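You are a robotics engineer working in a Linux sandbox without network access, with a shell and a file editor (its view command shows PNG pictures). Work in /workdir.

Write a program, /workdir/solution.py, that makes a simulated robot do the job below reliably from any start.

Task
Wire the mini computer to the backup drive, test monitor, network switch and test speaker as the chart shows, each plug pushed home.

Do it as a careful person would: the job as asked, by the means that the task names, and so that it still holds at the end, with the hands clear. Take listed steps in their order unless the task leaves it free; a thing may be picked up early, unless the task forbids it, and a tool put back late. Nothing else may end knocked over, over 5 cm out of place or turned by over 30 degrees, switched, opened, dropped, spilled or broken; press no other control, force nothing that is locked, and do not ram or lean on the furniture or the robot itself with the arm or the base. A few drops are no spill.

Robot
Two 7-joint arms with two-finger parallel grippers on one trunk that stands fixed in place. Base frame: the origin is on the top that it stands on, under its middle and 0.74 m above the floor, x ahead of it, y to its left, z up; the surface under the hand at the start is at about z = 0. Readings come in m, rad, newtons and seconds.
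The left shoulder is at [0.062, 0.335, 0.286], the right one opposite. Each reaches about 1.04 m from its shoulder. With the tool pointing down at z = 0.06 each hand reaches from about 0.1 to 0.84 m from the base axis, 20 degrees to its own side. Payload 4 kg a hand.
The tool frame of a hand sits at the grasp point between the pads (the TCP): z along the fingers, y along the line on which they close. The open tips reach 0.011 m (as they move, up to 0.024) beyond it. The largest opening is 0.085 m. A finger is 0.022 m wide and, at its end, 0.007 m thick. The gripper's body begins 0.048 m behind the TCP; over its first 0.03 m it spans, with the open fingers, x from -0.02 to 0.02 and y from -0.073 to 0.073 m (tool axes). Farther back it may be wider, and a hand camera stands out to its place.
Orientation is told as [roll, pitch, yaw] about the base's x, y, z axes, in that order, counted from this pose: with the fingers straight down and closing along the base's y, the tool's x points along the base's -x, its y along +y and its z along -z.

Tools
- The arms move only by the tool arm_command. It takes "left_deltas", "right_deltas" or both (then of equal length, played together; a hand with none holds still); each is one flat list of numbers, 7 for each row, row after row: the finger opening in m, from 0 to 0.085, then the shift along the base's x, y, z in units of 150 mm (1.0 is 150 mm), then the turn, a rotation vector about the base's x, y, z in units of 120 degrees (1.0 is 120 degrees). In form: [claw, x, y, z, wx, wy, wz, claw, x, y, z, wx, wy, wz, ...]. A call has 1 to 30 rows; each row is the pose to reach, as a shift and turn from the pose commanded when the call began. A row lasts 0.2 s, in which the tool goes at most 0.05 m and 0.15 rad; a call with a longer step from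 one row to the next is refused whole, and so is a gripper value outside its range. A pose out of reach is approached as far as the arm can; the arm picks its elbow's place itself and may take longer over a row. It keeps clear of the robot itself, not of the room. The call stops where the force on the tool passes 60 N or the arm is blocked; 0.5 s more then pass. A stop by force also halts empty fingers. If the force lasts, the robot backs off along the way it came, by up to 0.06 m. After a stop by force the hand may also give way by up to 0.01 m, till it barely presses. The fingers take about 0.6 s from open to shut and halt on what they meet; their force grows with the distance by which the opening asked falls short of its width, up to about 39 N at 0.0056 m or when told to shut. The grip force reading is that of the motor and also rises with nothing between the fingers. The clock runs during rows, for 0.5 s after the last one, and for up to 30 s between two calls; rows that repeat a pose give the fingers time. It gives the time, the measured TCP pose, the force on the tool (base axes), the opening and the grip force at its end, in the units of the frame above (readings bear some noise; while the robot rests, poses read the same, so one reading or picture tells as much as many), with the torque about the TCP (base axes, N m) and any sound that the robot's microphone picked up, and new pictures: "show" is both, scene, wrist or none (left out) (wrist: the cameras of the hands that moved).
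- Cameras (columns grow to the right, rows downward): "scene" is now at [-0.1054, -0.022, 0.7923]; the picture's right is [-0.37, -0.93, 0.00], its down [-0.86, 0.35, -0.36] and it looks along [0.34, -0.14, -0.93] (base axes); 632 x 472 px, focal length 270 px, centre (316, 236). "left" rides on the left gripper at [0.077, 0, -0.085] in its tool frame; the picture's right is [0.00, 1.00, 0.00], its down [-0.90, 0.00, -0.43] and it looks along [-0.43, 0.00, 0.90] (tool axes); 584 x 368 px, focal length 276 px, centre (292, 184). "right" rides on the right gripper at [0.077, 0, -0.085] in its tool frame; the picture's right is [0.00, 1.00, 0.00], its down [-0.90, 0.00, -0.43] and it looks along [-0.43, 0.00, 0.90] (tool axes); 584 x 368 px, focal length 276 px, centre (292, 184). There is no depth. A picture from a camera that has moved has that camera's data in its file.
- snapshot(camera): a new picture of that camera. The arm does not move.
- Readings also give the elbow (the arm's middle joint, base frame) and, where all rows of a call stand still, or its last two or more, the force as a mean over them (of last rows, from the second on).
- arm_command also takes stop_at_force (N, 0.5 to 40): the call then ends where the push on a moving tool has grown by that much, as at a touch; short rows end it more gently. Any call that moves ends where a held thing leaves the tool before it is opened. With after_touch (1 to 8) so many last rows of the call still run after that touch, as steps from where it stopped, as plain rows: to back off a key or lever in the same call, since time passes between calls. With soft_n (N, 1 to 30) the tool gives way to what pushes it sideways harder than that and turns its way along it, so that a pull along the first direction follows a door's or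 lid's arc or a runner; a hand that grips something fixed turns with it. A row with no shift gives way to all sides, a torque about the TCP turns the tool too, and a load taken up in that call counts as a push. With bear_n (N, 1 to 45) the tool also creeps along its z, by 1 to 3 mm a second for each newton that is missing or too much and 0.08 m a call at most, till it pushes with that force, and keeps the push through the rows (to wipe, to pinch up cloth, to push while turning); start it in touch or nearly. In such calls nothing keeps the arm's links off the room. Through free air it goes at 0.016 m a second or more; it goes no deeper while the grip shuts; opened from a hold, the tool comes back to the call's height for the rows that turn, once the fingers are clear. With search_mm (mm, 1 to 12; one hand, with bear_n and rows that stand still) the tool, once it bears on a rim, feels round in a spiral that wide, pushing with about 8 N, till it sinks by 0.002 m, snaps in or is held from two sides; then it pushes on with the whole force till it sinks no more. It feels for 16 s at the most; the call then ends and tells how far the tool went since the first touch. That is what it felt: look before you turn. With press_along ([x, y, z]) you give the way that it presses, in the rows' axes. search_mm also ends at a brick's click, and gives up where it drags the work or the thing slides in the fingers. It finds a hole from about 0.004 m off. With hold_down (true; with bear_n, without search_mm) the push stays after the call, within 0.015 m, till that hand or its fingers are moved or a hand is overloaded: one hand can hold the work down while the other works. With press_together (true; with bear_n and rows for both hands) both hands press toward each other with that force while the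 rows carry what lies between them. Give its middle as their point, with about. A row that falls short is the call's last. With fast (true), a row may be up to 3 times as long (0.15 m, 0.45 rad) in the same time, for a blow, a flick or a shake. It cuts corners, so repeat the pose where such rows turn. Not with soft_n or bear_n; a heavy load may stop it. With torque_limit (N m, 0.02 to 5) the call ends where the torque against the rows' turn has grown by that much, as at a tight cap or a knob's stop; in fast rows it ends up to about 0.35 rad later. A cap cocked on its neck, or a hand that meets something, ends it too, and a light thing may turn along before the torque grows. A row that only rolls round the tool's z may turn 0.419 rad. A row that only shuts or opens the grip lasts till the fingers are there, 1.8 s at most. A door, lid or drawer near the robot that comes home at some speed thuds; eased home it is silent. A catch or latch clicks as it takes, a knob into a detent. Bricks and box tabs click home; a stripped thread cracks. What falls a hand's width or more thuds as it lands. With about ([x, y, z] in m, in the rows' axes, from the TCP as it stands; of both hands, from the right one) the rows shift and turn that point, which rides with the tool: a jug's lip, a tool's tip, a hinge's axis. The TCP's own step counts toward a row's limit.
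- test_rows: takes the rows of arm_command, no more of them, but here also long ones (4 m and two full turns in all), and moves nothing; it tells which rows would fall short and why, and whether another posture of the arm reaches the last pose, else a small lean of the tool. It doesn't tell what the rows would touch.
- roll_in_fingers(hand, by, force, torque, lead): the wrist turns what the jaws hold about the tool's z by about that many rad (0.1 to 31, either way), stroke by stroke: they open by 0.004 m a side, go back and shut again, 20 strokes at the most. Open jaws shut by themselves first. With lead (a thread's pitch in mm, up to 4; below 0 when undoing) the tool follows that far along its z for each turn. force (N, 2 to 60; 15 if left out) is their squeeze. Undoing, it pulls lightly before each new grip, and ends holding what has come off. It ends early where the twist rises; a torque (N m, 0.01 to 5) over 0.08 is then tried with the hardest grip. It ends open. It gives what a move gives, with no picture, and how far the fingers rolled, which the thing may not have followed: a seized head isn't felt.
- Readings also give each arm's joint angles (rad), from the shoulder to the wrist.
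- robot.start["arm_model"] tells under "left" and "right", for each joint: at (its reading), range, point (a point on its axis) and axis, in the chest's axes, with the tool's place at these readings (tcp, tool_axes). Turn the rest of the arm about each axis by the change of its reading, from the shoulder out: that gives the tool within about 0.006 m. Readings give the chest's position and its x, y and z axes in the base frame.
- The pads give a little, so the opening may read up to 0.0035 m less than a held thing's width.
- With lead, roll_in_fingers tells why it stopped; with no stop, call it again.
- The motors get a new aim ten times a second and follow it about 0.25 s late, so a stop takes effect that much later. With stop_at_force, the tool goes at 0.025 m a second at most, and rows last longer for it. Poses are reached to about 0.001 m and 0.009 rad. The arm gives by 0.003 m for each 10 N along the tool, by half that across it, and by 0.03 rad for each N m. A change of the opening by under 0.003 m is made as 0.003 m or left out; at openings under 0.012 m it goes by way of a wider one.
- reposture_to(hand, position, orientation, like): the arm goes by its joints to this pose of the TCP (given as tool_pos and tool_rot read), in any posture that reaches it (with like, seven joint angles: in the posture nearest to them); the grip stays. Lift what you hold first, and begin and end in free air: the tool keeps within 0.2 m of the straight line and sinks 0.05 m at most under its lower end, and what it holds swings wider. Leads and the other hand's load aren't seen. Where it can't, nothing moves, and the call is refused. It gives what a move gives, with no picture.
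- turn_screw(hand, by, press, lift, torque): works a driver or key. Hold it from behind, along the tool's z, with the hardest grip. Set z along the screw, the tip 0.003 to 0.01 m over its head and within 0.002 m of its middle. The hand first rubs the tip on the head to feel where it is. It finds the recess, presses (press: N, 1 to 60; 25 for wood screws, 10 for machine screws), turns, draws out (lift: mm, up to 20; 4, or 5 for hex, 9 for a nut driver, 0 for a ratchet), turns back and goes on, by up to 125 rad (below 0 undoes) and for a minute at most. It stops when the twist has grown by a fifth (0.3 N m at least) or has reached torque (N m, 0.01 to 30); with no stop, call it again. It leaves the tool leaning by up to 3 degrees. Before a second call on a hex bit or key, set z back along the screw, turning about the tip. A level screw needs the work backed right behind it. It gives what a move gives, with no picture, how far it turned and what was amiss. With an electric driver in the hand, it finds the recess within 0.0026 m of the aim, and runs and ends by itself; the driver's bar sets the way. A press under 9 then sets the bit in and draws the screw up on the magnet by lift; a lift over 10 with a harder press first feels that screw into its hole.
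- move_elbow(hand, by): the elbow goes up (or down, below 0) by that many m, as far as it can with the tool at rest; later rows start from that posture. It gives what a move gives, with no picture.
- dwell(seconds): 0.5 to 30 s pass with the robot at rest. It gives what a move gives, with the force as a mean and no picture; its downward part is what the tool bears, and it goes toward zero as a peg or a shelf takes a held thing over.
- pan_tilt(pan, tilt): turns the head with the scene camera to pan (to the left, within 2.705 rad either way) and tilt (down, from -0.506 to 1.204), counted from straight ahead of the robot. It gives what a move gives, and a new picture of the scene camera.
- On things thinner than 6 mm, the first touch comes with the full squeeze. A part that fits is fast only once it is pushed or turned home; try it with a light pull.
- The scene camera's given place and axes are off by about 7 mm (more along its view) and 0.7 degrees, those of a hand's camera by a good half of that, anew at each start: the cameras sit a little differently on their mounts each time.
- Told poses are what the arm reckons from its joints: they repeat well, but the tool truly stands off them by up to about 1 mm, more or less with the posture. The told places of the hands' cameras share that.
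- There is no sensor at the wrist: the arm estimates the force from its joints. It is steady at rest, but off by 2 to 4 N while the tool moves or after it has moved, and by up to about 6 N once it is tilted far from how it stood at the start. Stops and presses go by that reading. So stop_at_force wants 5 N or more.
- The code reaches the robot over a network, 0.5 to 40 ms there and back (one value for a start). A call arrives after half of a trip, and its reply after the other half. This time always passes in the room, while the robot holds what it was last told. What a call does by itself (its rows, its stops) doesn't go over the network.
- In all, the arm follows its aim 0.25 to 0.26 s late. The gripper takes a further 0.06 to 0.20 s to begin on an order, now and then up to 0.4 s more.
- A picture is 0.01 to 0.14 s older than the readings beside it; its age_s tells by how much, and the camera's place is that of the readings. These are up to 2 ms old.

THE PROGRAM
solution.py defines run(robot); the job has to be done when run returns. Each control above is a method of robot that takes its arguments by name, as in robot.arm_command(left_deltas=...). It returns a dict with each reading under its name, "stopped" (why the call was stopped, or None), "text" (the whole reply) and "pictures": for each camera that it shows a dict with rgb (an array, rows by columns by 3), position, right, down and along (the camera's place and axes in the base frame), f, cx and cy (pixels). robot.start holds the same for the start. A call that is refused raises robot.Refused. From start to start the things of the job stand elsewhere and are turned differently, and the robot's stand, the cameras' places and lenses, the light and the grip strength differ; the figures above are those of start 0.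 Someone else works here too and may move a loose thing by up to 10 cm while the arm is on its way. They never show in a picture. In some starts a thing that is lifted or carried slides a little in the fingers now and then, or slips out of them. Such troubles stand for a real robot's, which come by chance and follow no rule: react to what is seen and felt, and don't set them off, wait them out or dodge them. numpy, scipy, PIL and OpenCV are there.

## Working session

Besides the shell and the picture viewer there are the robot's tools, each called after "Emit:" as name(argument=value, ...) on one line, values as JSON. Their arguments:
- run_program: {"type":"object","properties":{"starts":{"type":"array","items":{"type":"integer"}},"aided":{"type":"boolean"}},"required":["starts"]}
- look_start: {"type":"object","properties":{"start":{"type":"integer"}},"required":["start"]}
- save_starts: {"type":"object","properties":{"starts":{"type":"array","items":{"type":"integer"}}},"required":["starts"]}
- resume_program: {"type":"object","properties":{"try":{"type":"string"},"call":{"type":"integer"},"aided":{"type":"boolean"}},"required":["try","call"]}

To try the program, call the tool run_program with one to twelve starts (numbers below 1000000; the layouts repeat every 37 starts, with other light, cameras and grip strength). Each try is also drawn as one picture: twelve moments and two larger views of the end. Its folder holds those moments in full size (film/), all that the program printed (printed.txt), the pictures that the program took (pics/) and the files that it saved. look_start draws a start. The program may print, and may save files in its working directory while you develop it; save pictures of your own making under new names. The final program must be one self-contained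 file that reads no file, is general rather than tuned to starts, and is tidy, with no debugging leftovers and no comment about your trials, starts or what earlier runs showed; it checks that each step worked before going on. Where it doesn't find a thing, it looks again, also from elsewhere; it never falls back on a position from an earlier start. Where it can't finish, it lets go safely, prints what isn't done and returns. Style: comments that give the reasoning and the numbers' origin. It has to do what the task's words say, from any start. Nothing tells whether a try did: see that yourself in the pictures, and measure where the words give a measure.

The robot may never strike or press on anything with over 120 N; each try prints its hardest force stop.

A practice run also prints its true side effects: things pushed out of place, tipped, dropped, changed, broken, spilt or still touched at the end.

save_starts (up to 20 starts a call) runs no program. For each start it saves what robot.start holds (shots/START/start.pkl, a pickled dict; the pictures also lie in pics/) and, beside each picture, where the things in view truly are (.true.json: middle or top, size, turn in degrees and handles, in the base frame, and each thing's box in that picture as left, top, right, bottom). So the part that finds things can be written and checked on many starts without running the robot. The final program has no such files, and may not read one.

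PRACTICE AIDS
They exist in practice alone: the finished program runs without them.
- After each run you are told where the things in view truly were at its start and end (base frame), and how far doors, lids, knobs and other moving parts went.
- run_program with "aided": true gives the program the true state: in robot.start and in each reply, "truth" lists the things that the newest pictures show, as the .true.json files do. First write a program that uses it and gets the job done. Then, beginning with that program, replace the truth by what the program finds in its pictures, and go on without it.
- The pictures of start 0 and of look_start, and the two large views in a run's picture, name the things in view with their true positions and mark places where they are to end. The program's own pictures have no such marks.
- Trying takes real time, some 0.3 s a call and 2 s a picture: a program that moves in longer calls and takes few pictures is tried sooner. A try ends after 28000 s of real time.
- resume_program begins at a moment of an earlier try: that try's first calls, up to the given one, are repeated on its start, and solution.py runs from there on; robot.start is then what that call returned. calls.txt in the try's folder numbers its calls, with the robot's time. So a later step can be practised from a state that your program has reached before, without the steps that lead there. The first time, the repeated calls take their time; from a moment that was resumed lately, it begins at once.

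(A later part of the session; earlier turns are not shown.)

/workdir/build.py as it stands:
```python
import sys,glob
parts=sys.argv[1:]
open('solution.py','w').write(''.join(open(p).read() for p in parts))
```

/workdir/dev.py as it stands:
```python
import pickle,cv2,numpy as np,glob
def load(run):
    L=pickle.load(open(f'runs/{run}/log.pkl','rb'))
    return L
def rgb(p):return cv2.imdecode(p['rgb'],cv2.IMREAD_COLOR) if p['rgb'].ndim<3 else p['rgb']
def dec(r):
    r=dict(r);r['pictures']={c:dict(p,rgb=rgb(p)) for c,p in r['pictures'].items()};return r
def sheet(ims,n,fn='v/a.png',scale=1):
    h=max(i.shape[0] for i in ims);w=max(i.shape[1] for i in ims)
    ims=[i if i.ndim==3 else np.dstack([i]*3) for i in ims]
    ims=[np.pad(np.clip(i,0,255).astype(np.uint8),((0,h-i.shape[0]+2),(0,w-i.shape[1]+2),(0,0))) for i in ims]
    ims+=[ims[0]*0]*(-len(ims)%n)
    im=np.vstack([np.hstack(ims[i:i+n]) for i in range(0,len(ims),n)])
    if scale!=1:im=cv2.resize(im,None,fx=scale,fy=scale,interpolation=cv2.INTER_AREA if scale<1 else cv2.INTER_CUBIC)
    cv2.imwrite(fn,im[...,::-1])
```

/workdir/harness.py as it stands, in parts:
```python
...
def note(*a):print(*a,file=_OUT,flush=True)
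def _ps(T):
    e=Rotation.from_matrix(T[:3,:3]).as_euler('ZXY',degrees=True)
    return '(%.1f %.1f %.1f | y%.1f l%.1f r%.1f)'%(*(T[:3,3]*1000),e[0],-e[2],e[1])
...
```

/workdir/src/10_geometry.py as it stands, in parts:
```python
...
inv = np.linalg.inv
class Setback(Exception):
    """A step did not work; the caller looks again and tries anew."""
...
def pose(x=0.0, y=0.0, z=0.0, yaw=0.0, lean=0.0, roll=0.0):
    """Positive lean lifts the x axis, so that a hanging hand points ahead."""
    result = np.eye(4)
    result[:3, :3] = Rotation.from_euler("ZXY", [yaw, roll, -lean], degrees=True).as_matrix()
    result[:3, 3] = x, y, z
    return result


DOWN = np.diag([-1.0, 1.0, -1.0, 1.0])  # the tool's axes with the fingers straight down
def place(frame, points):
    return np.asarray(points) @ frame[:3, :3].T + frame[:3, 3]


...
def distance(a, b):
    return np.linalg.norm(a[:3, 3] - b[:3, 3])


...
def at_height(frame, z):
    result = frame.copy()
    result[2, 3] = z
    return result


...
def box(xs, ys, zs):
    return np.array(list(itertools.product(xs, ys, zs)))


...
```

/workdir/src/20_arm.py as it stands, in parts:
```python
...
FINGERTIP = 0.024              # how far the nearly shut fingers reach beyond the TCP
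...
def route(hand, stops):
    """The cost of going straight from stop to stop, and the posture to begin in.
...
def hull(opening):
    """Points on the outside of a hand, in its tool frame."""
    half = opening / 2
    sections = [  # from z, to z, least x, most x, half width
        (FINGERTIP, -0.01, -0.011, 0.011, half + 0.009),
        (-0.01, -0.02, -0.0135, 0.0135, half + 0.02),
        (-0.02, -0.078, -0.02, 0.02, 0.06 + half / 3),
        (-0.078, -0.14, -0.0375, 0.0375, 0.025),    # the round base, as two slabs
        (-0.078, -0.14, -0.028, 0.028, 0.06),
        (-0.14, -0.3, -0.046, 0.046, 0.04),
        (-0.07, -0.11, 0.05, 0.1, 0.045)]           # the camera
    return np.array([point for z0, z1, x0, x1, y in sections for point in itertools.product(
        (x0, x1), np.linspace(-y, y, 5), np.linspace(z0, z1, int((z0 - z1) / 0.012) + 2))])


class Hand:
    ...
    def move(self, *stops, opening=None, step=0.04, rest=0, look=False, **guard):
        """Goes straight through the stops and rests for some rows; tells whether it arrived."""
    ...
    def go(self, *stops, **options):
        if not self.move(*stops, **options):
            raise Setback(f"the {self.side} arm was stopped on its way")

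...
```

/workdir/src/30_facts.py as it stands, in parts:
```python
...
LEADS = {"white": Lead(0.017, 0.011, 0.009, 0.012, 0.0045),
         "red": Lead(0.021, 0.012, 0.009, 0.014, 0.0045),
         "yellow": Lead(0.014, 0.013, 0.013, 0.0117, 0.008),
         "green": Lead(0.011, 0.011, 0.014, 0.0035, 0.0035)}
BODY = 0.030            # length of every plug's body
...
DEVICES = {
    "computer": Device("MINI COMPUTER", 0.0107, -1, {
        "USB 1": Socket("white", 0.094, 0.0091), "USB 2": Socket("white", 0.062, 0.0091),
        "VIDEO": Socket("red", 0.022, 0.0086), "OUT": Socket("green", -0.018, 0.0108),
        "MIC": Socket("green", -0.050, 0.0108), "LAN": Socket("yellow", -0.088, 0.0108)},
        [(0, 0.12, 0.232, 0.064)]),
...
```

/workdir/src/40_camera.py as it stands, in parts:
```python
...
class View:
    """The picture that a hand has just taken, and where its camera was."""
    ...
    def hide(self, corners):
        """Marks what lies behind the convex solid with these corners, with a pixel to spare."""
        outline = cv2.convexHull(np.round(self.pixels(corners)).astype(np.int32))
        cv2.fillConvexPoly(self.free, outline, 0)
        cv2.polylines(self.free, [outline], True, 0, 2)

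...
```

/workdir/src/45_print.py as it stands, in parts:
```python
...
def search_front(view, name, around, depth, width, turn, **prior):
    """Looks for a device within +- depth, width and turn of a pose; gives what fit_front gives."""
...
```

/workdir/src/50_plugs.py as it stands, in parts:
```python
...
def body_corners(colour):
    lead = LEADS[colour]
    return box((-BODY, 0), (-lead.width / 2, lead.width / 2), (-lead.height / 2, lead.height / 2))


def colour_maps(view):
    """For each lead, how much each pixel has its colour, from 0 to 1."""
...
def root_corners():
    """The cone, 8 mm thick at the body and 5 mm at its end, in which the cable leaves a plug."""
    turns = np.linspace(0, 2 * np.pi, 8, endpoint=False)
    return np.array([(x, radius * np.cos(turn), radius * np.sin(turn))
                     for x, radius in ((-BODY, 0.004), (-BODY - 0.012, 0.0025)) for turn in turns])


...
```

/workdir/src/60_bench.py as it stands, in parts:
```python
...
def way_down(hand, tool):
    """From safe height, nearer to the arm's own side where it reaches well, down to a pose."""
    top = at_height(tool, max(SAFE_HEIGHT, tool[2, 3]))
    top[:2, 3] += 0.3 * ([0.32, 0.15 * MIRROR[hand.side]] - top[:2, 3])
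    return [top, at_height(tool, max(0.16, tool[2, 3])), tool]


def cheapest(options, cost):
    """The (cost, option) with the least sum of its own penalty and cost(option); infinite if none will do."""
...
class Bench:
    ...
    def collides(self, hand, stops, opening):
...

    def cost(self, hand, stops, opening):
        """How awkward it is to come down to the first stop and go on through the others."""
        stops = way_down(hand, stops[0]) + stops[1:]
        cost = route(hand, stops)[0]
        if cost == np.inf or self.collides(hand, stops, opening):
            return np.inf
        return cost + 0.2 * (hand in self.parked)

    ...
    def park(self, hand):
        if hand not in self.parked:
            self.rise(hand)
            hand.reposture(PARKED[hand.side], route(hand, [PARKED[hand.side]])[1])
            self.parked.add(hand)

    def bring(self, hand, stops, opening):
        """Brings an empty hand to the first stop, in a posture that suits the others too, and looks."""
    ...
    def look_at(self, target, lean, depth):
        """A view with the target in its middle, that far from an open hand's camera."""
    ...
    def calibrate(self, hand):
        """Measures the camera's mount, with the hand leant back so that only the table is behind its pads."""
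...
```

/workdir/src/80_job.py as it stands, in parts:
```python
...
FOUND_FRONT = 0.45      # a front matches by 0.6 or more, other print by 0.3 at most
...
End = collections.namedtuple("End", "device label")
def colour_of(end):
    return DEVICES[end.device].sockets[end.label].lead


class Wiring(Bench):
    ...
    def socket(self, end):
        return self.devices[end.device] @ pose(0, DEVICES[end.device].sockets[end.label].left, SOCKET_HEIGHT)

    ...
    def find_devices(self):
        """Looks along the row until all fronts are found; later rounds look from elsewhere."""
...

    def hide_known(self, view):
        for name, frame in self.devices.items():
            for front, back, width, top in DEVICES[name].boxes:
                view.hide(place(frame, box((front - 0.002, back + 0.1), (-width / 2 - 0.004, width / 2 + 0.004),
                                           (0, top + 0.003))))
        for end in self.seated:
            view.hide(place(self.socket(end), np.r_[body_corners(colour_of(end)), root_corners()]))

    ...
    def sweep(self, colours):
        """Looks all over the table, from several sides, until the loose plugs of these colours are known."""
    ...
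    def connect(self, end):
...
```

View /workdir/v/a.png

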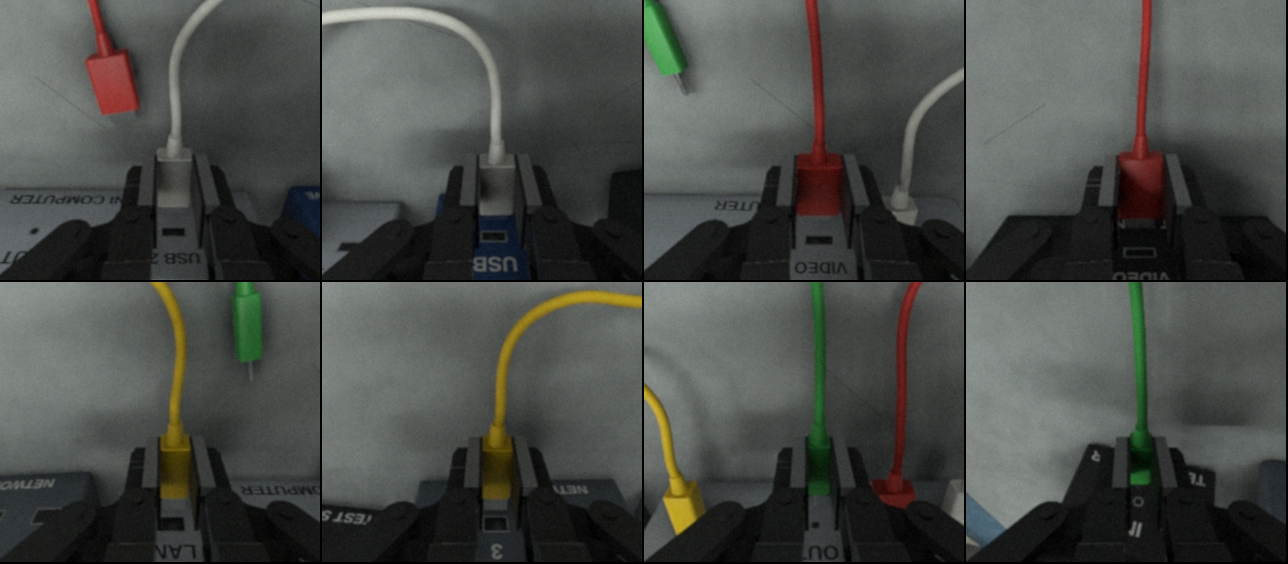

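```bash
cd /workdir
python3 - <<'E'
p='src/20_arm.py';s=open(p).read()
s=s.replace("""        (-0.078, -0.14, -0.0375, 0.0375, 0.025),    # the round base, as two slabs
        (-0.078, -0.14, -0.028, 0.028, 0.06),
        (-0.14, -0.3, -0.046, 0.046, 0.04),
""","""        (-0.078, -0.3, -0.05, 0.05, 0.025),         # the round base and the wrist, as two slabs
        (-0.078, -0.3, -0.035, 0.035, 0.06),
""")
open(p,'w').write(s)
p='src/60_bench.py';s=open(p).read()
s=s.replace('''    def cost(self, hand, stops, opening):
        """How awkward it is to come down to the first stop and go on through the others."""
        stops = way_down(hand, stops[0]) + stops[1:]
        cost = route(hand, stops)[0]
        if cost == np.inf or self.collides(hand, stops, opening):''','''    def cost(self, hand, stops, opening, in_touch=()):
        """How awkward it is to come down to the first stop and go on through the others."""
        stops = way_down(hand, stops[0]) + stops[1:]
        cost = route(hand, stops + list(in_touch))[0]
        if cost == np.inf or self.collides(hand, stops, opening):''')
open(p,'w').write(s)
p='src/80_job.py';s=open(p).read()
s=s.replace('''    def hide_known(self, view):''','''    def hide_leads(self, view):
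        """Keeps seated plugs and coloured cables out of the match of a front."""
        shares = colour_maps(view)
        coloured = np.maximum.reduce([shares["red"], shares["yellow"], shares["green"]]) > 0.4
        view.free[ndimage.binary_dilation(coloured, iterations=2)] = 0
        for end in self.seated:
            view.hide(place(self.socket(end), np.r_[body_corners(colour_of(end)), root_corners()]))

    def survey(self, name):
        """Measures a device's pose from close by; looks for it anew if it is gone from there."""
        for _ in range(3):
            view = self.look_at(self.devices[name] @ pose(-0.01, 0, 0.03), 20, 0.22)
            self.hide_leads(view)
            frame, match, share = search_front(view, name, self.devices[name], 0.015, 0.02, 6)
            if match > FOUND_FRONT and share > 0.4:
                self.devices[name] = frame
                return view
            del self.devices[name]
            self.find_devices()
        raise Setback(f"the {name}'s front cannot be made out")

    def back_up(self, name):
        """Slides a device back against the rail behind it, which then takes the push of its plugs."""
        self.survey(name)
        middle = pose(*self.devices[name][:2, 3], 0.02)     # below the sockets, above the loose leads
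        options = []
        for hand, lean, roll in itertools.product(self.hands, (15, 25, 35), (0, -15, 15, -30, 30)):
            tool = pose(lean=lean, roll=roll) @ DOWN @ pose(0.011, 0, -FINGERTIP)
            options.append((((lean - 15) / 30) ** 2 + (roll / 20) ** 2,
                            (hand, [middle @ pose(-0.02, 0, 0.08) @ tool, middle @ pose(-0.02) @ tool,
                                    middle @ pose(-0.007) @ tool], 0, [middle @ pose(0.05) @ tool])))
        _, best = cheapest(options, lambda option: self.cost(*option))
        if best is None:
            raise Setback(f"no hand can reach the {name}")
        hand, stops, _, far = best
        self.bring(hand, stops + far, 0)
        hand.go(*stops[1:], stop_at_force=12)
        start = hand.at
        hand.move(*far, step=0.004, stop_at_force=40)
        self.devices[name] = pose(middle[0, 3] + distance(start, hand.at) - 0.008, middle[1, 3])
        hand.move(pose(-0.02) @ hand.at)
        self.survey(name)

    def hide_known(self, view):''')
open(p,'w').write(s)
E
cat > exp_b.py <<'E'
def _insert(self,hand,end,held):
    colour=colour_of(end);tip=LEADS[colour].tip
    view=View(hand);lead=LEADS[colour];self.hide_leads(view)
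    view.hide(place(hand.at@held,box((-BODY-.06,tip),(-lead.width/2,lead.width/2),(-lead.height/2,lead.height/2))))
    f,m,sh=search_front(view,end.device,self.devices[end.device],.004,.004,0,left=DEVICES[end.device].sockets[end.label].left,trust=.02)
    note('FRONT',end,_ps(inv(self.devices[end.device])@f),m,sh)
    self.devices[end.device]=f;so=self.socket(end)
    def state():return (inv(so)@hand.at@held)[:3,3]*1000,(hand.force-F0)@so[:3,:3]
    for dy,dz in [(0,0),(1,0),(-1,0),(0,1),(0,-1),(2,0),(-2,0),(0,2),(0,-2),(3,0),(-3,0),(0,3),(0,-3)]:
        off=so@pose(0,dy/1000,dz/1000)
        hand.move(off@pose(-tip-.003)@inv(held),rest=1);F0=hand.force;e0,_=state()
        hand.move(off@pose(-tip+.007)@inv(held),step=.002,rest=1);e,F=state()
        note('CAP',colour,dy,dz,'from',e0[1:].round(1),'depth %.1f'%(e[0]+tip*1000),e[1:].round(1),F.round(0))
        hand.move(off@pose(-tip-.006)@inv(held),step=.003)
    dy,dz={'white':(0,-3),'red':(3,2),'yellow':(-2,3),'green':(3,-2)}[colour]
    off=so@pose(0,dy/1000,dz/1000)
    hand.move(off@pose(-tip-.002)@inv(held),rest=1);F0=hand.force
    hand.move(rest=3,bear_n=40,search_mm=5,press_along=so[:3,0].tolist());note('SEARCH',colour,dy,dz,*[a.round(1) for a in state()],hand.reply['text'].split('\n')[-3:])
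    hand.told=hand.at
    hand.move(rest=2,look=True);note('AFTER',*[a.round(1) for a in state()])
Wiring.insert=_insert
def run(robot):
    w=Wiring(robot)
    for h in w.hands[::-1]:w.calibrate(h)
    w.find_devices();note('DEV',{n:_ps(f) for n,f in w.devices.items()})
    for n in ('monitor','drive','computer','switch','speaker'):
        w.back_up(n);note('BACK',n,_ps(w.devices[n]),[_ps(pose(*t['centre'][:2],yaw=t['yaw']+90)@pose(-.06)) for t in _LOG[-1][3]['truth'] if n in t['name'] and 'yaw' in t])
    h=w.hands[0];sp=w.devices['speaker']
    w.bring(h,[sp@pose(-.06,0,.16)@DOWN,sp@pose(-.06,0,.04)@DOWN],0)
    for d in (.030,.036,.040,.044,.047,.050,.053):
        h.move(sp@pose(-d,0,.10)@DOWN);h.move(sp@pose(-d,0,.035)@DOWN,step=.003,stop_at_force=6)
        note('HULL',d,(inv(h.at)@sp@[0,0,.15,1])[:3],h.reply['stopped'] is not None);h.move(at_height(h.told,.10))
    w.ends=[End(*e) for e in (('computer','USB 2'),('drive','USB'),('computer','VIDEO'),('monitor','VIDEO'),('computer','LAN'),('switch','3'),('computer','OUT'),('speaker','IN'))]
    w.sweep(LEADS)
    for e in w.ends[::2]:w.connect(e)
    for h in w.hands:w.park(h)
E
python3 build.py src/[1-8]*.py exp_b.py harness.py
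```

```text
(no output)
```

Emit:
run_program(starts=[0], aided=true)

```text
start 0: the program ran to its end; ended at 261 s after 85 calls; force stops 0; side effects: none; picture: runs/010_start0/film.png
truly, at the start (base frame, m): white usb lead middle [0.235, 0.106, 0.003]; white plug middle [0.256, 0.016, 0.006], turned -127.0 degrees; white plug middle [0.328, 0.112, 0.006], turned -127.0 degrees; red video lead middle [0.185, 0.13, 0.003]; red plug middle [0.314, -0.01, 0.006], turned -83.0 degrees; red plug middle [0.273, 0.3, 0.006], turned -83.0 degrees; yellow network lead middle [0.201, -0.213, 0.003]; yellow plug middle [0.285, -0.155, 0.007], turned -99.0 degrees; yellow plug middle [0.264, -0.293, 0.007], turned -99.0 degrees; green audio lead middle [0.2, -0.273, 0.003]; green plug middle [0.29, -0.092, 0.006], turned -83.0 degrees; green plug middle [0.332, -0.426, 0.006], turned -83.0 degrees; test speaker middle [0.447, -0.402, 0.075], turned -101.0 degrees; backup drive middle [0.454, 0.125, 0.055], turned -94.0 degrees; network switch middle [0.428, -0.254, 0.031], turned -91.0 degrees; mini computer middle [0.446, -0.052, 0.032], turned -93.0 degrees
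truly, at the end (base frame, m): white usb lead middle [0.235, 0.106, 0.003]; white plug middle [0.256, 0.016, 0.006], turned -127.0 degrees; white plug middle [0.328, 0.112, 0.006], turned -127.0 degrees; red video lead middle [0.185, 0.13, 0.003]; red plug middle [0.314, -0.01, 0.006], turned -83.0 degrees; yellow network lead middle [0.201, -0.213, 0.003]; yellow plug middle [0.285, -0.155, 0.007], turned -99.0 degrees; yellow plug middle [0.264, -0.293, 0.007], turned -99.0 degrees; green audio lead middle [0.2, -0.273, 0.003]; green plug middle [0.29, -0.092, 0.006], turned -83.0 degrees; green plug middle [0.332, -0.426, 0.006], turned -83.0 degrees; test speaker middle [0.459, -0.405, 0.075], turned -90.0 degrees; network switch middle [0.459, -0.254, 0.031], turned -90.0 degrees; mini computer middle [0.459, -0.053, 0.032], turned -90.0 degrees; graphics card middle [0.436, -0.697, 0.04], turned -90.0 degrees; network card middle [0.267, -0.697, 0.04], turned -90.0 degrees
04)@DOWN],0)
    ~~~~~~~^^^^^^^^^^^^^^^^^^^^^^^^^^^^^^^^^^^^^^^^^^^^^^^^^^^^^^^^^
  File "solution.py", line 682, in bring
    hand.go(*down[1:], opening=opening, rest=2, look=True)
    ~~~~~~~^^^^^^^^^^^^^^^^^^^^^^^^^^^^^^^^^^^^^^^^^^^^^^^
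  File "solution.py", line 210, in go
    raise Setback(f"the {self.side} arm was stopped on its way")
<run_path>.Setback: the left arm was stopped on its way
```

```bash
cd /workdir; grep -v '^#' runs/010_start0/out.txt | cut -c1-420
```

```text
DEV {'drive': '(393.9 129.1 0.0 | y-3.7 l-0.0 r0.0)', 'monitor': '(373.0 290.0 0.0 | y5.9 l-0.0 r0.0)', 'computer': '(385.1 -48.6 0.0 | y-3.2 l-0.0 r0.0)', 'switch': '(369.0 -253.0 0.0 | y-1.2 l-0.0 r0.0)', 'speaker': '(389.0 -391.5 0.0 | y-9.7 l-0.0 r0.0)'}
BACK monitor (399.3 298.1 0.0 | y0.1 l-0.0 r0.0) ['(399.0 298.0 0.0 | y-0.0 l-0.0 r0.0)']
BACK drive (397.5 128.8 0.0 | y-3.8 l-0.0 r0.0) ['(397.1 129.2 0.0 | y-4.0 l-0.0 r0.0)']
BACK computer (399.1 -53.2 0.0 | y-0.0 l-0.0 r0.0) ['(399.0 -53.0 0.0 | y-0.0 l-0.0 r0.0)']
BACK switch (399.7 -254.4 0.0 | y0.1 l-0.0 r0.0) ['(399.0 -254.0 0.0 | y-0.0 l-0.0 r0.0)']
BACK speaker (400.1 -405.7 0.0 | y0.5 l-0.0 r0.0) ['(399.0 -405.0 0.0 | y-0.0 l-0.0 r0.0)']
Traceback (most recent call last):
  File "solution.py", line 1108, in run
    try:_run(REC)
        ~~~~^^^^^
  File "solution.py", line 1063, in run
    w.bring(h,[sp@pose(-.06,0,.16)@DOWN,sp@pose(-.06,0,.04)@DOWN],0)
    ~~~~~~~^^^^^^^^^^^^^^^^^^^^^^^^^^^^^^^^^^^^^^^^^^^^^^^^^^^^^^^^^
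  File "solution.py", line 682, in bring
    hand.go(*down[1:], opening=opening, rest=2, look=True)
    ~~~~~~~^^^^^^^^^^^^^^^^^^^^^^^^^^^^^^^^^^^^^^^^^^^^^^^
  File "solution.py", line 210, in go
    raise Setback(f"the {self.side} arm was stopped on its way")
<run_path>.Setback: the left arm was stopped on its way

cpu 17
```

```bash
cd /workdir; grep -E '^#(2[6-9]|3[0-4]) ' runs/010_start0/out.txt | cut -c1-250; sed -i "s/h=w.hands\[0\];sp/h=w.hands[1];sp/; s/for n in ('monitor','drive','computer','switch','speaker'):/for n in ('computer','speaker'):/" exp_b.py;python3 build.py src/[1-8]*.py exp_b.py harness.py
```

```text
#26 rep r t135 (399.5 -600.1 379.5 | y0.2 l0.1 r0.0) F [ 0.6  1.2 -0.3] o85.2 q [-0.6  0.3  0.1  1.3 -0.   1.6 -2.4] ey-0.40 
#27 rep l t137 (331.3 240.8 269.9 | y0.4 l15.3 r30.0) F [0.8 1.1 0.8] o85.2 q [ 0.8  0.1 -0.1  2.1  0.6  1.3  2.1] ey0.30 
#28 arm l t139 (334.9 279.8 118.0 | y0.0 l14.6 r29.9) F [ 0.6  1.  -1.5] o0.0 q [0.8 0.4 0.  2.4 0.8 0.7 1.7] ey0.21 PIC
#29 arm l t143 (348.9 280.1 37.4 | y0.1 l14.6 r29.9) F [-0.9 -0.2  0.6] o0.0 q [0.9 0.7 0.2 2.4 1.1 0.5 1.4] ey0.12 
#30 arm l t147 (383.3 285.5 36.0 | y-0.1 l12.5 r30.8) F [-0.9  1.2 -1. ] o0.0 q [0.8 0.7 0.1 2.3 1.  0.6 1.6] ey0.14  stopped in row 15 (left hand): the force on the tool changed by as much as was asked; the commanded pose now lies on the row's line,
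#31 arm l t148 (363.8 285.7 35.9 | y-0.2 l12.7 r30.9) F [-0.2  0.3  0.1] o0.0 q [0.8 0.7 0.2 2.3 1.1 0.5 1.5] ey0.14 
#32 arm l t150 (349.4 244.8 270.0 | y-0.1 l12.7 r30.8) F [-0.4  2.   0.3] o0.0 q [ 0.7  0.2 -0.1  2.   0.6  1.3  2.1] ey0.29 
#33 rep l t151 (329.4 230.2 269.9 | y0.1 l19.8 r15.1) F [-1.5  0.3 -1.3] o0.0 q [ 0.7 -0.1 -0.1  2.2  0.5  1.1  2.1] ey0.36 
#34 arm l t153 (334.1 263.4 127.2 | y0.0 l19.9 r15.2) F [-0.6  2.8  1.8] o85.2 q [0.8 0.2 0.2 2.5 0.9 0.5 1.6] ey0.26 PIC
```

Emit:
run_program(starts=[0], aided=true)

```text
start 0: the program ran to its end; ended at 607 s after 304 calls; force stops 0; side effects: none; picture: runs/011_start0/film.png
truly, at the start (base frame, m): white usb lead middle [0.235, 0.106, 0.003]; white plug middle [0.256, 0.016, 0.006], turned -127.0 degrees; white plug middle [0.328, 0.112, 0.006], turned -127.0 degrees; red video lead middle [0.185, 0.13, 0.003]; red plug middle [0.314, -0.01, 0.006], turned -83.0 degrees; red plug middle [0.273, 0.3, 0.006], turned -83.0 degrees; yellow network lead middle [0.201, -0.213, 0.003]; yellow plug middle [0.285, -0.155, 0.007], turned -99.0 degrees; yellow plug middle [0.264, -0.293, 0.007], turned -99.0 degrees; green audio lead middle [0.2, -0.273, 0.003]; green plug middle [0.29, -0.092, 0.006], turned -83.0 degrees; green plug middle [0.332, -0.426, 0.006], turned -83.0 degrees; test speaker middle [0.447, -0.402, 0.075], turned -101.0 degrees; backup drive middle [0.454, 0.125, 0.055], turned -94.0 degrees; network switch middle [0.428, -0.254, 0.031], turned -91.0 degrees; mini computer middle [0.446, -0.052, 0.032], turned -93.0 degrees
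truly, at the end (base frame, m): white usb lead middle [0.299, 0.06, 0.012]; white plug middle [0.382, 0.008, 0.034], turned -87.0 degrees; white plug middle [0.354, 0.132, 0.006], turned -81.0 degrees; red video lead middle [0.228, 0.115, 0.009]; red plug middle [0.383, -0.031, 0.036], turned -90.0 degrees; red plug middle [0.273, 0.3, 0.006], turned -74.0 degrees; yellow network lead middle [0.276, -0.193, 0.016]; yellow plug middle [0.39, -0.141, 0.036], turned -91.0 degrees; yellow plug middle [0.28, -0.304, 0.007], turned -137.0 degrees; green audio lead middle [0.251, -0.24, 0.009]; green plug middle [0.389, -0.071, 0.036], turned -90.0 degrees; green plug middle [0.332, -0.425, 0.006], turned -98.0 degrees; test monitor middle [0.433, 0.296, 0.101], turned -84.0 degrees; graphics card middle [0.436, -0.697, 0.04], turned -90.0 degrees; backup drive middle [0.454, 0.125, 0.055], turned -94.0 degrees; test speaker middle [0.459, -0.405, 0.075], turned -90.0 degrees
```

```bash
cd /workdir; grep -v '^#' runs/011_start0/out.txt | cut -c1-520
```

```text
DEV {'drive': '(393.3 129.0 0.0 | y-3.6 l-0.0 r0.0)', 'monitor': '(372.4 289.6 0.0 | y5.9 l-0.0 r0.0)', 'computer': '(384.7 -48.8 0.0 | y-3.2 l-0.0 r0.0)', 'switch': '(368.4 -253.1 0.0 | y-1.2 l-0.0 r0.0)', 'speaker': '(387.9 -391.2 0.0 | y-9.9 l-0.0 r0.0)'}
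BACK computer (399.2 -53.2 0.0 | y0.2 l-0.0 r0.0) ['(399.0 -53.0 0.0 | y-0.0 l-0.0 r0.0)']
BACK speaker (400.0 -405.5 0.0 | y0.8 l-0.0 r0.0) ['(399.0 -405.0 0.0 | y-0.0 l-0.0 r0.0)']
HULL 0.03 [-0.03   -0.     -0.0832] True
HULL 0.036 [-0.0367 -0.0002 -0.0834] True
HULL 0.04 [-0.0399  0.0003 -0.0832] True
HULL 0.044 [-0.0433 -0.0005 -0.0832] True
HULL 0.047 [-0.0471  0.0005 -0.0833] True
HULL 0.05 [-0.0504 -0.0007 -0.0829] True
HULL 0.053 [-0.0534  0.0005 -0.0832] True
FRONT End(device='computer', label='USB 2') (-0.4 0.1 0.0 | y-0.2 l-0.0 r0.0) 0.7987638 0.5898623
CAP white 0 0 from [0.6 0.2] depth 2.7 [-0.1  0. ] [-7. -1.  4.]
CAP white 1 0 from [ 1.7 -0.5] depth 2.6 [0.2 0.1] [-9. -2.  1.]
CAP white -1 0 from [-0.7 -0.6] depth 2.5 [-0.8  0. ] [-9.  1. -0.]
CAP white 0 1 from [0.4 1.4] depth 2.9 [-0.   0.3] [-7.  2.  0.]
CAP white 0 -1 from [ 0.3 -0.6] depth 2.9 [-0.5  0.2] [-9.  0.  4.]
CAP white 2 0 from [1.5 0. ] depth 0.7 [1.7 0.1] [-10.   4.   4.]
CAP white -2 0 from [-2.4  0.1] depth 0.8 [-2.4 -0.3] [-10.   2.   5.]
CAP white 0 2 from [0.1 1.9] depth 2.9 [0.3 0.9] [-7. -2. -2.]
CAP white 0 -2 from [ 0.5 -2.4] depth 0.7 [ 0.1 -2.2] [-11.  -0.   6.]
CAP white 3 0 from [3. 0.] depth 0.8 [2.9 0.1] [-12.   0.   2.]
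CAP white -3 0 from [-2.9 -0.4] depth 0.8 [-2.9 -0.2] [-10.  -1.   4.]
CAP white 0 3 from [-0.1  3.4] depth 2.9 [-0.   1.8] [-5.  1. -1.]
CAP white 0 -3 from [ 0.  -2.4] depth 0.7 [-0.2 -3.2] [-9.  2.  5.]
SEARCH white 0 -3 [-3.6 -0.4  1.7] [ 0.6 -4.2 -0.9] ['head pan, tilt: [-0.382, 1.201]', 'stops so far: 1', 'stopped in row 3 (left hand): it sank and bears again, or is held from two sides; the commanded pose is now the measured one']
AFTER [-3.6 -0.3  1.7] [-2.4  0.3 -0.3]
FRONT End(device='computer', label='VIDEO') (-0.4 0.0 0.0 | y0.2 l-0.0 r0.0) 0.6970697 0.3733114
CAP red 0 0 from [ 0.5 -0.2] depth 3.6 [-0.5  0.1] [-7. -1.  3.]
CAP red 1 0 from [ 0.8 -0.3] depth 3.5 [0. 0.] [-8. -2.  2.]
CAP red -1 0 from [-0.9  0.2] depth 3.4 [-0.7  0. ] [-6.  1.  7.]
CAP red 0 1 from [-0.2  0.9] depth 3.4 [-0.5  0.5] [-6.  1.  1.]
CAP red 0 -1 from [-0.4 -1.2] depth 3.6 [-0.7 -1.1] [-7.  2.  1.]
CAP red 2 0 from [1.9 0.1] depth 3.3 [ 0.1 -0.4] [-7. -1.  3.]
CAP red -2 0 from [-2.7  0.4] depth 1.3 [-3.  -0.3] [-7.  1.  5.]
CAP red 0 2 from [-0.8  2.1] depth 3.5 [-0.6  1. ] [-4.  2.  2.]
CAP red 0 -2 from [-0.6 -1.9] depth 1.7 [-1.3 -2.3] [-10.   1.   3.]
CAP red 3 0 from [2.1 0.3] depth 1.5 [ 2.  -0.1] [-11.   3.   4.]
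CAP red -3 0 from [-3.7  0. ] depth 1.5 [-4.5 -0.5] [-8.  0.  3.]
CAP red 0 3 from [-1.1  3.2] depth 3.1 [-0.8  1.9] [-3.  1. -1.]
CAP red 0 -3 from [-1.3 -2.8] depth 1.2 [-1.6 -3. ] [-9.  1.  3.]
SEARCH red 3 2 [-2.3 -0.5  1. ] [-1.5 -0.3 -0.8] ['head pan, tilt: [-0.382, 1.201]', 'stops so far: 1', 'stopped in row 3 (left hand): it sank and bears again, or is held from two sides; the commanded pose is now the measured one']
AFTER [-2.3 -0.5  1. ] [-0.8  0.2 -0.4]
FRONT End(device='computer', label='LAN') (0.5 -0.4 0.0 | y-0.4 l-0.0 r0.0) 0.7124944 0.43741164
CAP yellow 0 0 from [ 0.2 -0.5] depth 4.7 [-0.3 -0.2] [-5. -1.  2.]
CAP yellow 1 0 from [1.2 0.3] depth 4.8 [-0.1 -0.2] [-4.  0. -1.]
CAP yellow -1 0 from [-1.3 -0.3] depth 4.4 [-0.1 -0.1] [-4.  1.  1.]
CAP yellow 0 1 from [-0.   0.8] depth 4.4 [-0.2 -0.1] [-4.  0. -1.]
CAP yellow 0 -1 from [ 0.1 -0.8] depth 4.7 [-0.2 -0.1] [-3.  3.  0.]
CAP yellow 2 0 from [ 1.5 -0.5] depth 0.5 [1.8 0.2] [-11.   1.   3.]
CAP yellow -2 0 from [-1.9  0.1] depth 0.5 [-2.9  0. ] [-8.  0.  3.]
CAP yellow 0 2 from [0.  2.5] depth 4.3 [-0.1  0.6] [-4.  0. -3.]
CAP yellow 0 -2 from [ 0.  -1.8] depth 5.0 [-0.2 -0.3] [-5.  4.  3.]
CAP yellow 3 0 from [ 3.4 -0.1] depth 0.5 [ 2.6 -0.4] [-9.  2.  4.]
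CAP yellow -3 0 from [-3.2  0. ] depth 0.8 [-3.4  0.3] [-9.  3.  2.]
CAP yellow 0 3 from [0.4 2.7] depth 0.9 [-0.4  3.2] [-11.   0.   2.]
CAP yellow 0 -3 from [ 0.1 -2.9] depth 2.2 [-0.5 -1.9] [-5.  2.  3.]
SEARCH yellow -2 3 [ 1.8  0.  -2.8] [ 0.9 -0.5 -0.3] ['heard: snap', 'stops so far: 1', 'stopped in row 3 (left hand): it sank and bears again, or is held from two sides; the commanded pose is now the measured one']
AFTER [ 1.9  0.  -2.8] [ 1.1 -0.5 -0.3]
FRONT End(device='computer', label='OUT') (-0.2 0.3 0.0 | y0.3 l-0.0 r0.0) 0.6325286 0.20644188
CAP green 0 0 from [-0.3 -0.4] depth 5.3 [-0.4 -0.1] [-4.  0.  1.]
CAP green 1 0 from [ 1.1 -0.1] depth 5.2 [-0.2  0.3] [-2.  1.  3.]
CAP green -1 0 from [-0.5  0.1] depth 5.3 [-0.6  0. ] [-4.  2.  2.]
CAP green 0 1 from [0.1 0.5] depth 5.0 [-0.2  0.1] [-4.  0. -1.]
CAP green 0 -1 from [-0.  -1.2] depth 5.4 [-0.5 -0. ] [-4.  1.  2.]
CAP green 2 0 from [ 2.5 -0.2] depth 5.0 [-0.3 -0. ] [-4. -2. -0.]
CAP green -2 0 from [-1.5 -0. ] depth 5.2 [-0.5 -0.1] [-3. -0.  2.]
CAP green 0 2 from [0.  2.3] depth 4.5 [-0.6  0.2] [-2. -2. -3.]
CAP green 0 -2 from [ 0.1 -1.9] depth 1.1 [ 0.1 -2.1] [-9.  2.  3.]
CAP green 3 0 from [3.1 0.3] depth 0.7 [ 2.5 -0.8] [-10.   1.   4.]
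CAP green -3 0 from [-3. -0.] depth 0.8 [-3.2  0.1] [-10.  -0.   4.]
CAP green 0 3 from [0.2 2.9] depth 4.3 [-0.2  0.5] [-3. -2. -4.]
CAP green 0 -3 from [-0.3 -3. ] depth 1.1 [-0.5 -3.3] [-11.   2.   4.]
SEARCH green 3 -2 [-0.8 -0.1 -0.5] [-0.2 -2.4 -0.2] ['head pan, tilt: [-0.382, 1.201]', 'stops so far: 1', 'stopped in row 3 (left hand): it sank and bears again, or is held from two sides; the commanded pose is now the measured one']
AFTER [-0.8 -0.2 -0.5] [ 0.1 -2.2  0.1]
cpu 23
```

```bash
cd /workdir
grep -n -i -B3 -A2 snap runs/006*/out.txt | cut -c1-190 | head -50; python3 - <<'E'
from off import *
L=load('011_start0')
ims=[rgb(r['pictures']['left'])[140:330,200:390] for i,(n,name,kw,r) in enumerate(L) if i>0 and 'bear_n' in L[i-1][2]]
sheet(ims,4,scale=1.6)
E
```

```text
16-[-21.7   0.    0.2] [ 0.6 -1.1  0.2]
17-green 0 0 0 6 from [-9.   0.3  0.1] to [-1.1 -1.3 -0.1] F [-18.9   2.7   5.1] T [0.02, 0.31, 0.14] [[0.361, -0.066, 0.034]]
18-green 0 0 0 -6 from [-6.5 -0.  -0.2] to [-0.  -1.3 -1.5] F [-15.9   0.9   2.4] T [0.04, -0.13, 0.02] [[0.362, -0.067, 0.038]]
19:   # ['heard: snap']
20-green 0 0 0 0 from [-5.3  0.4 -0.7] to [ 3.7  0.3 -0.7] F [-12.7   4.    4.8] T [-0.09, 0.02, 0.19] [[0.366, -0.065, 0.036]]
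21-[16.3 -1.9 -0.9] [-16.3   1.5   0.4]
```

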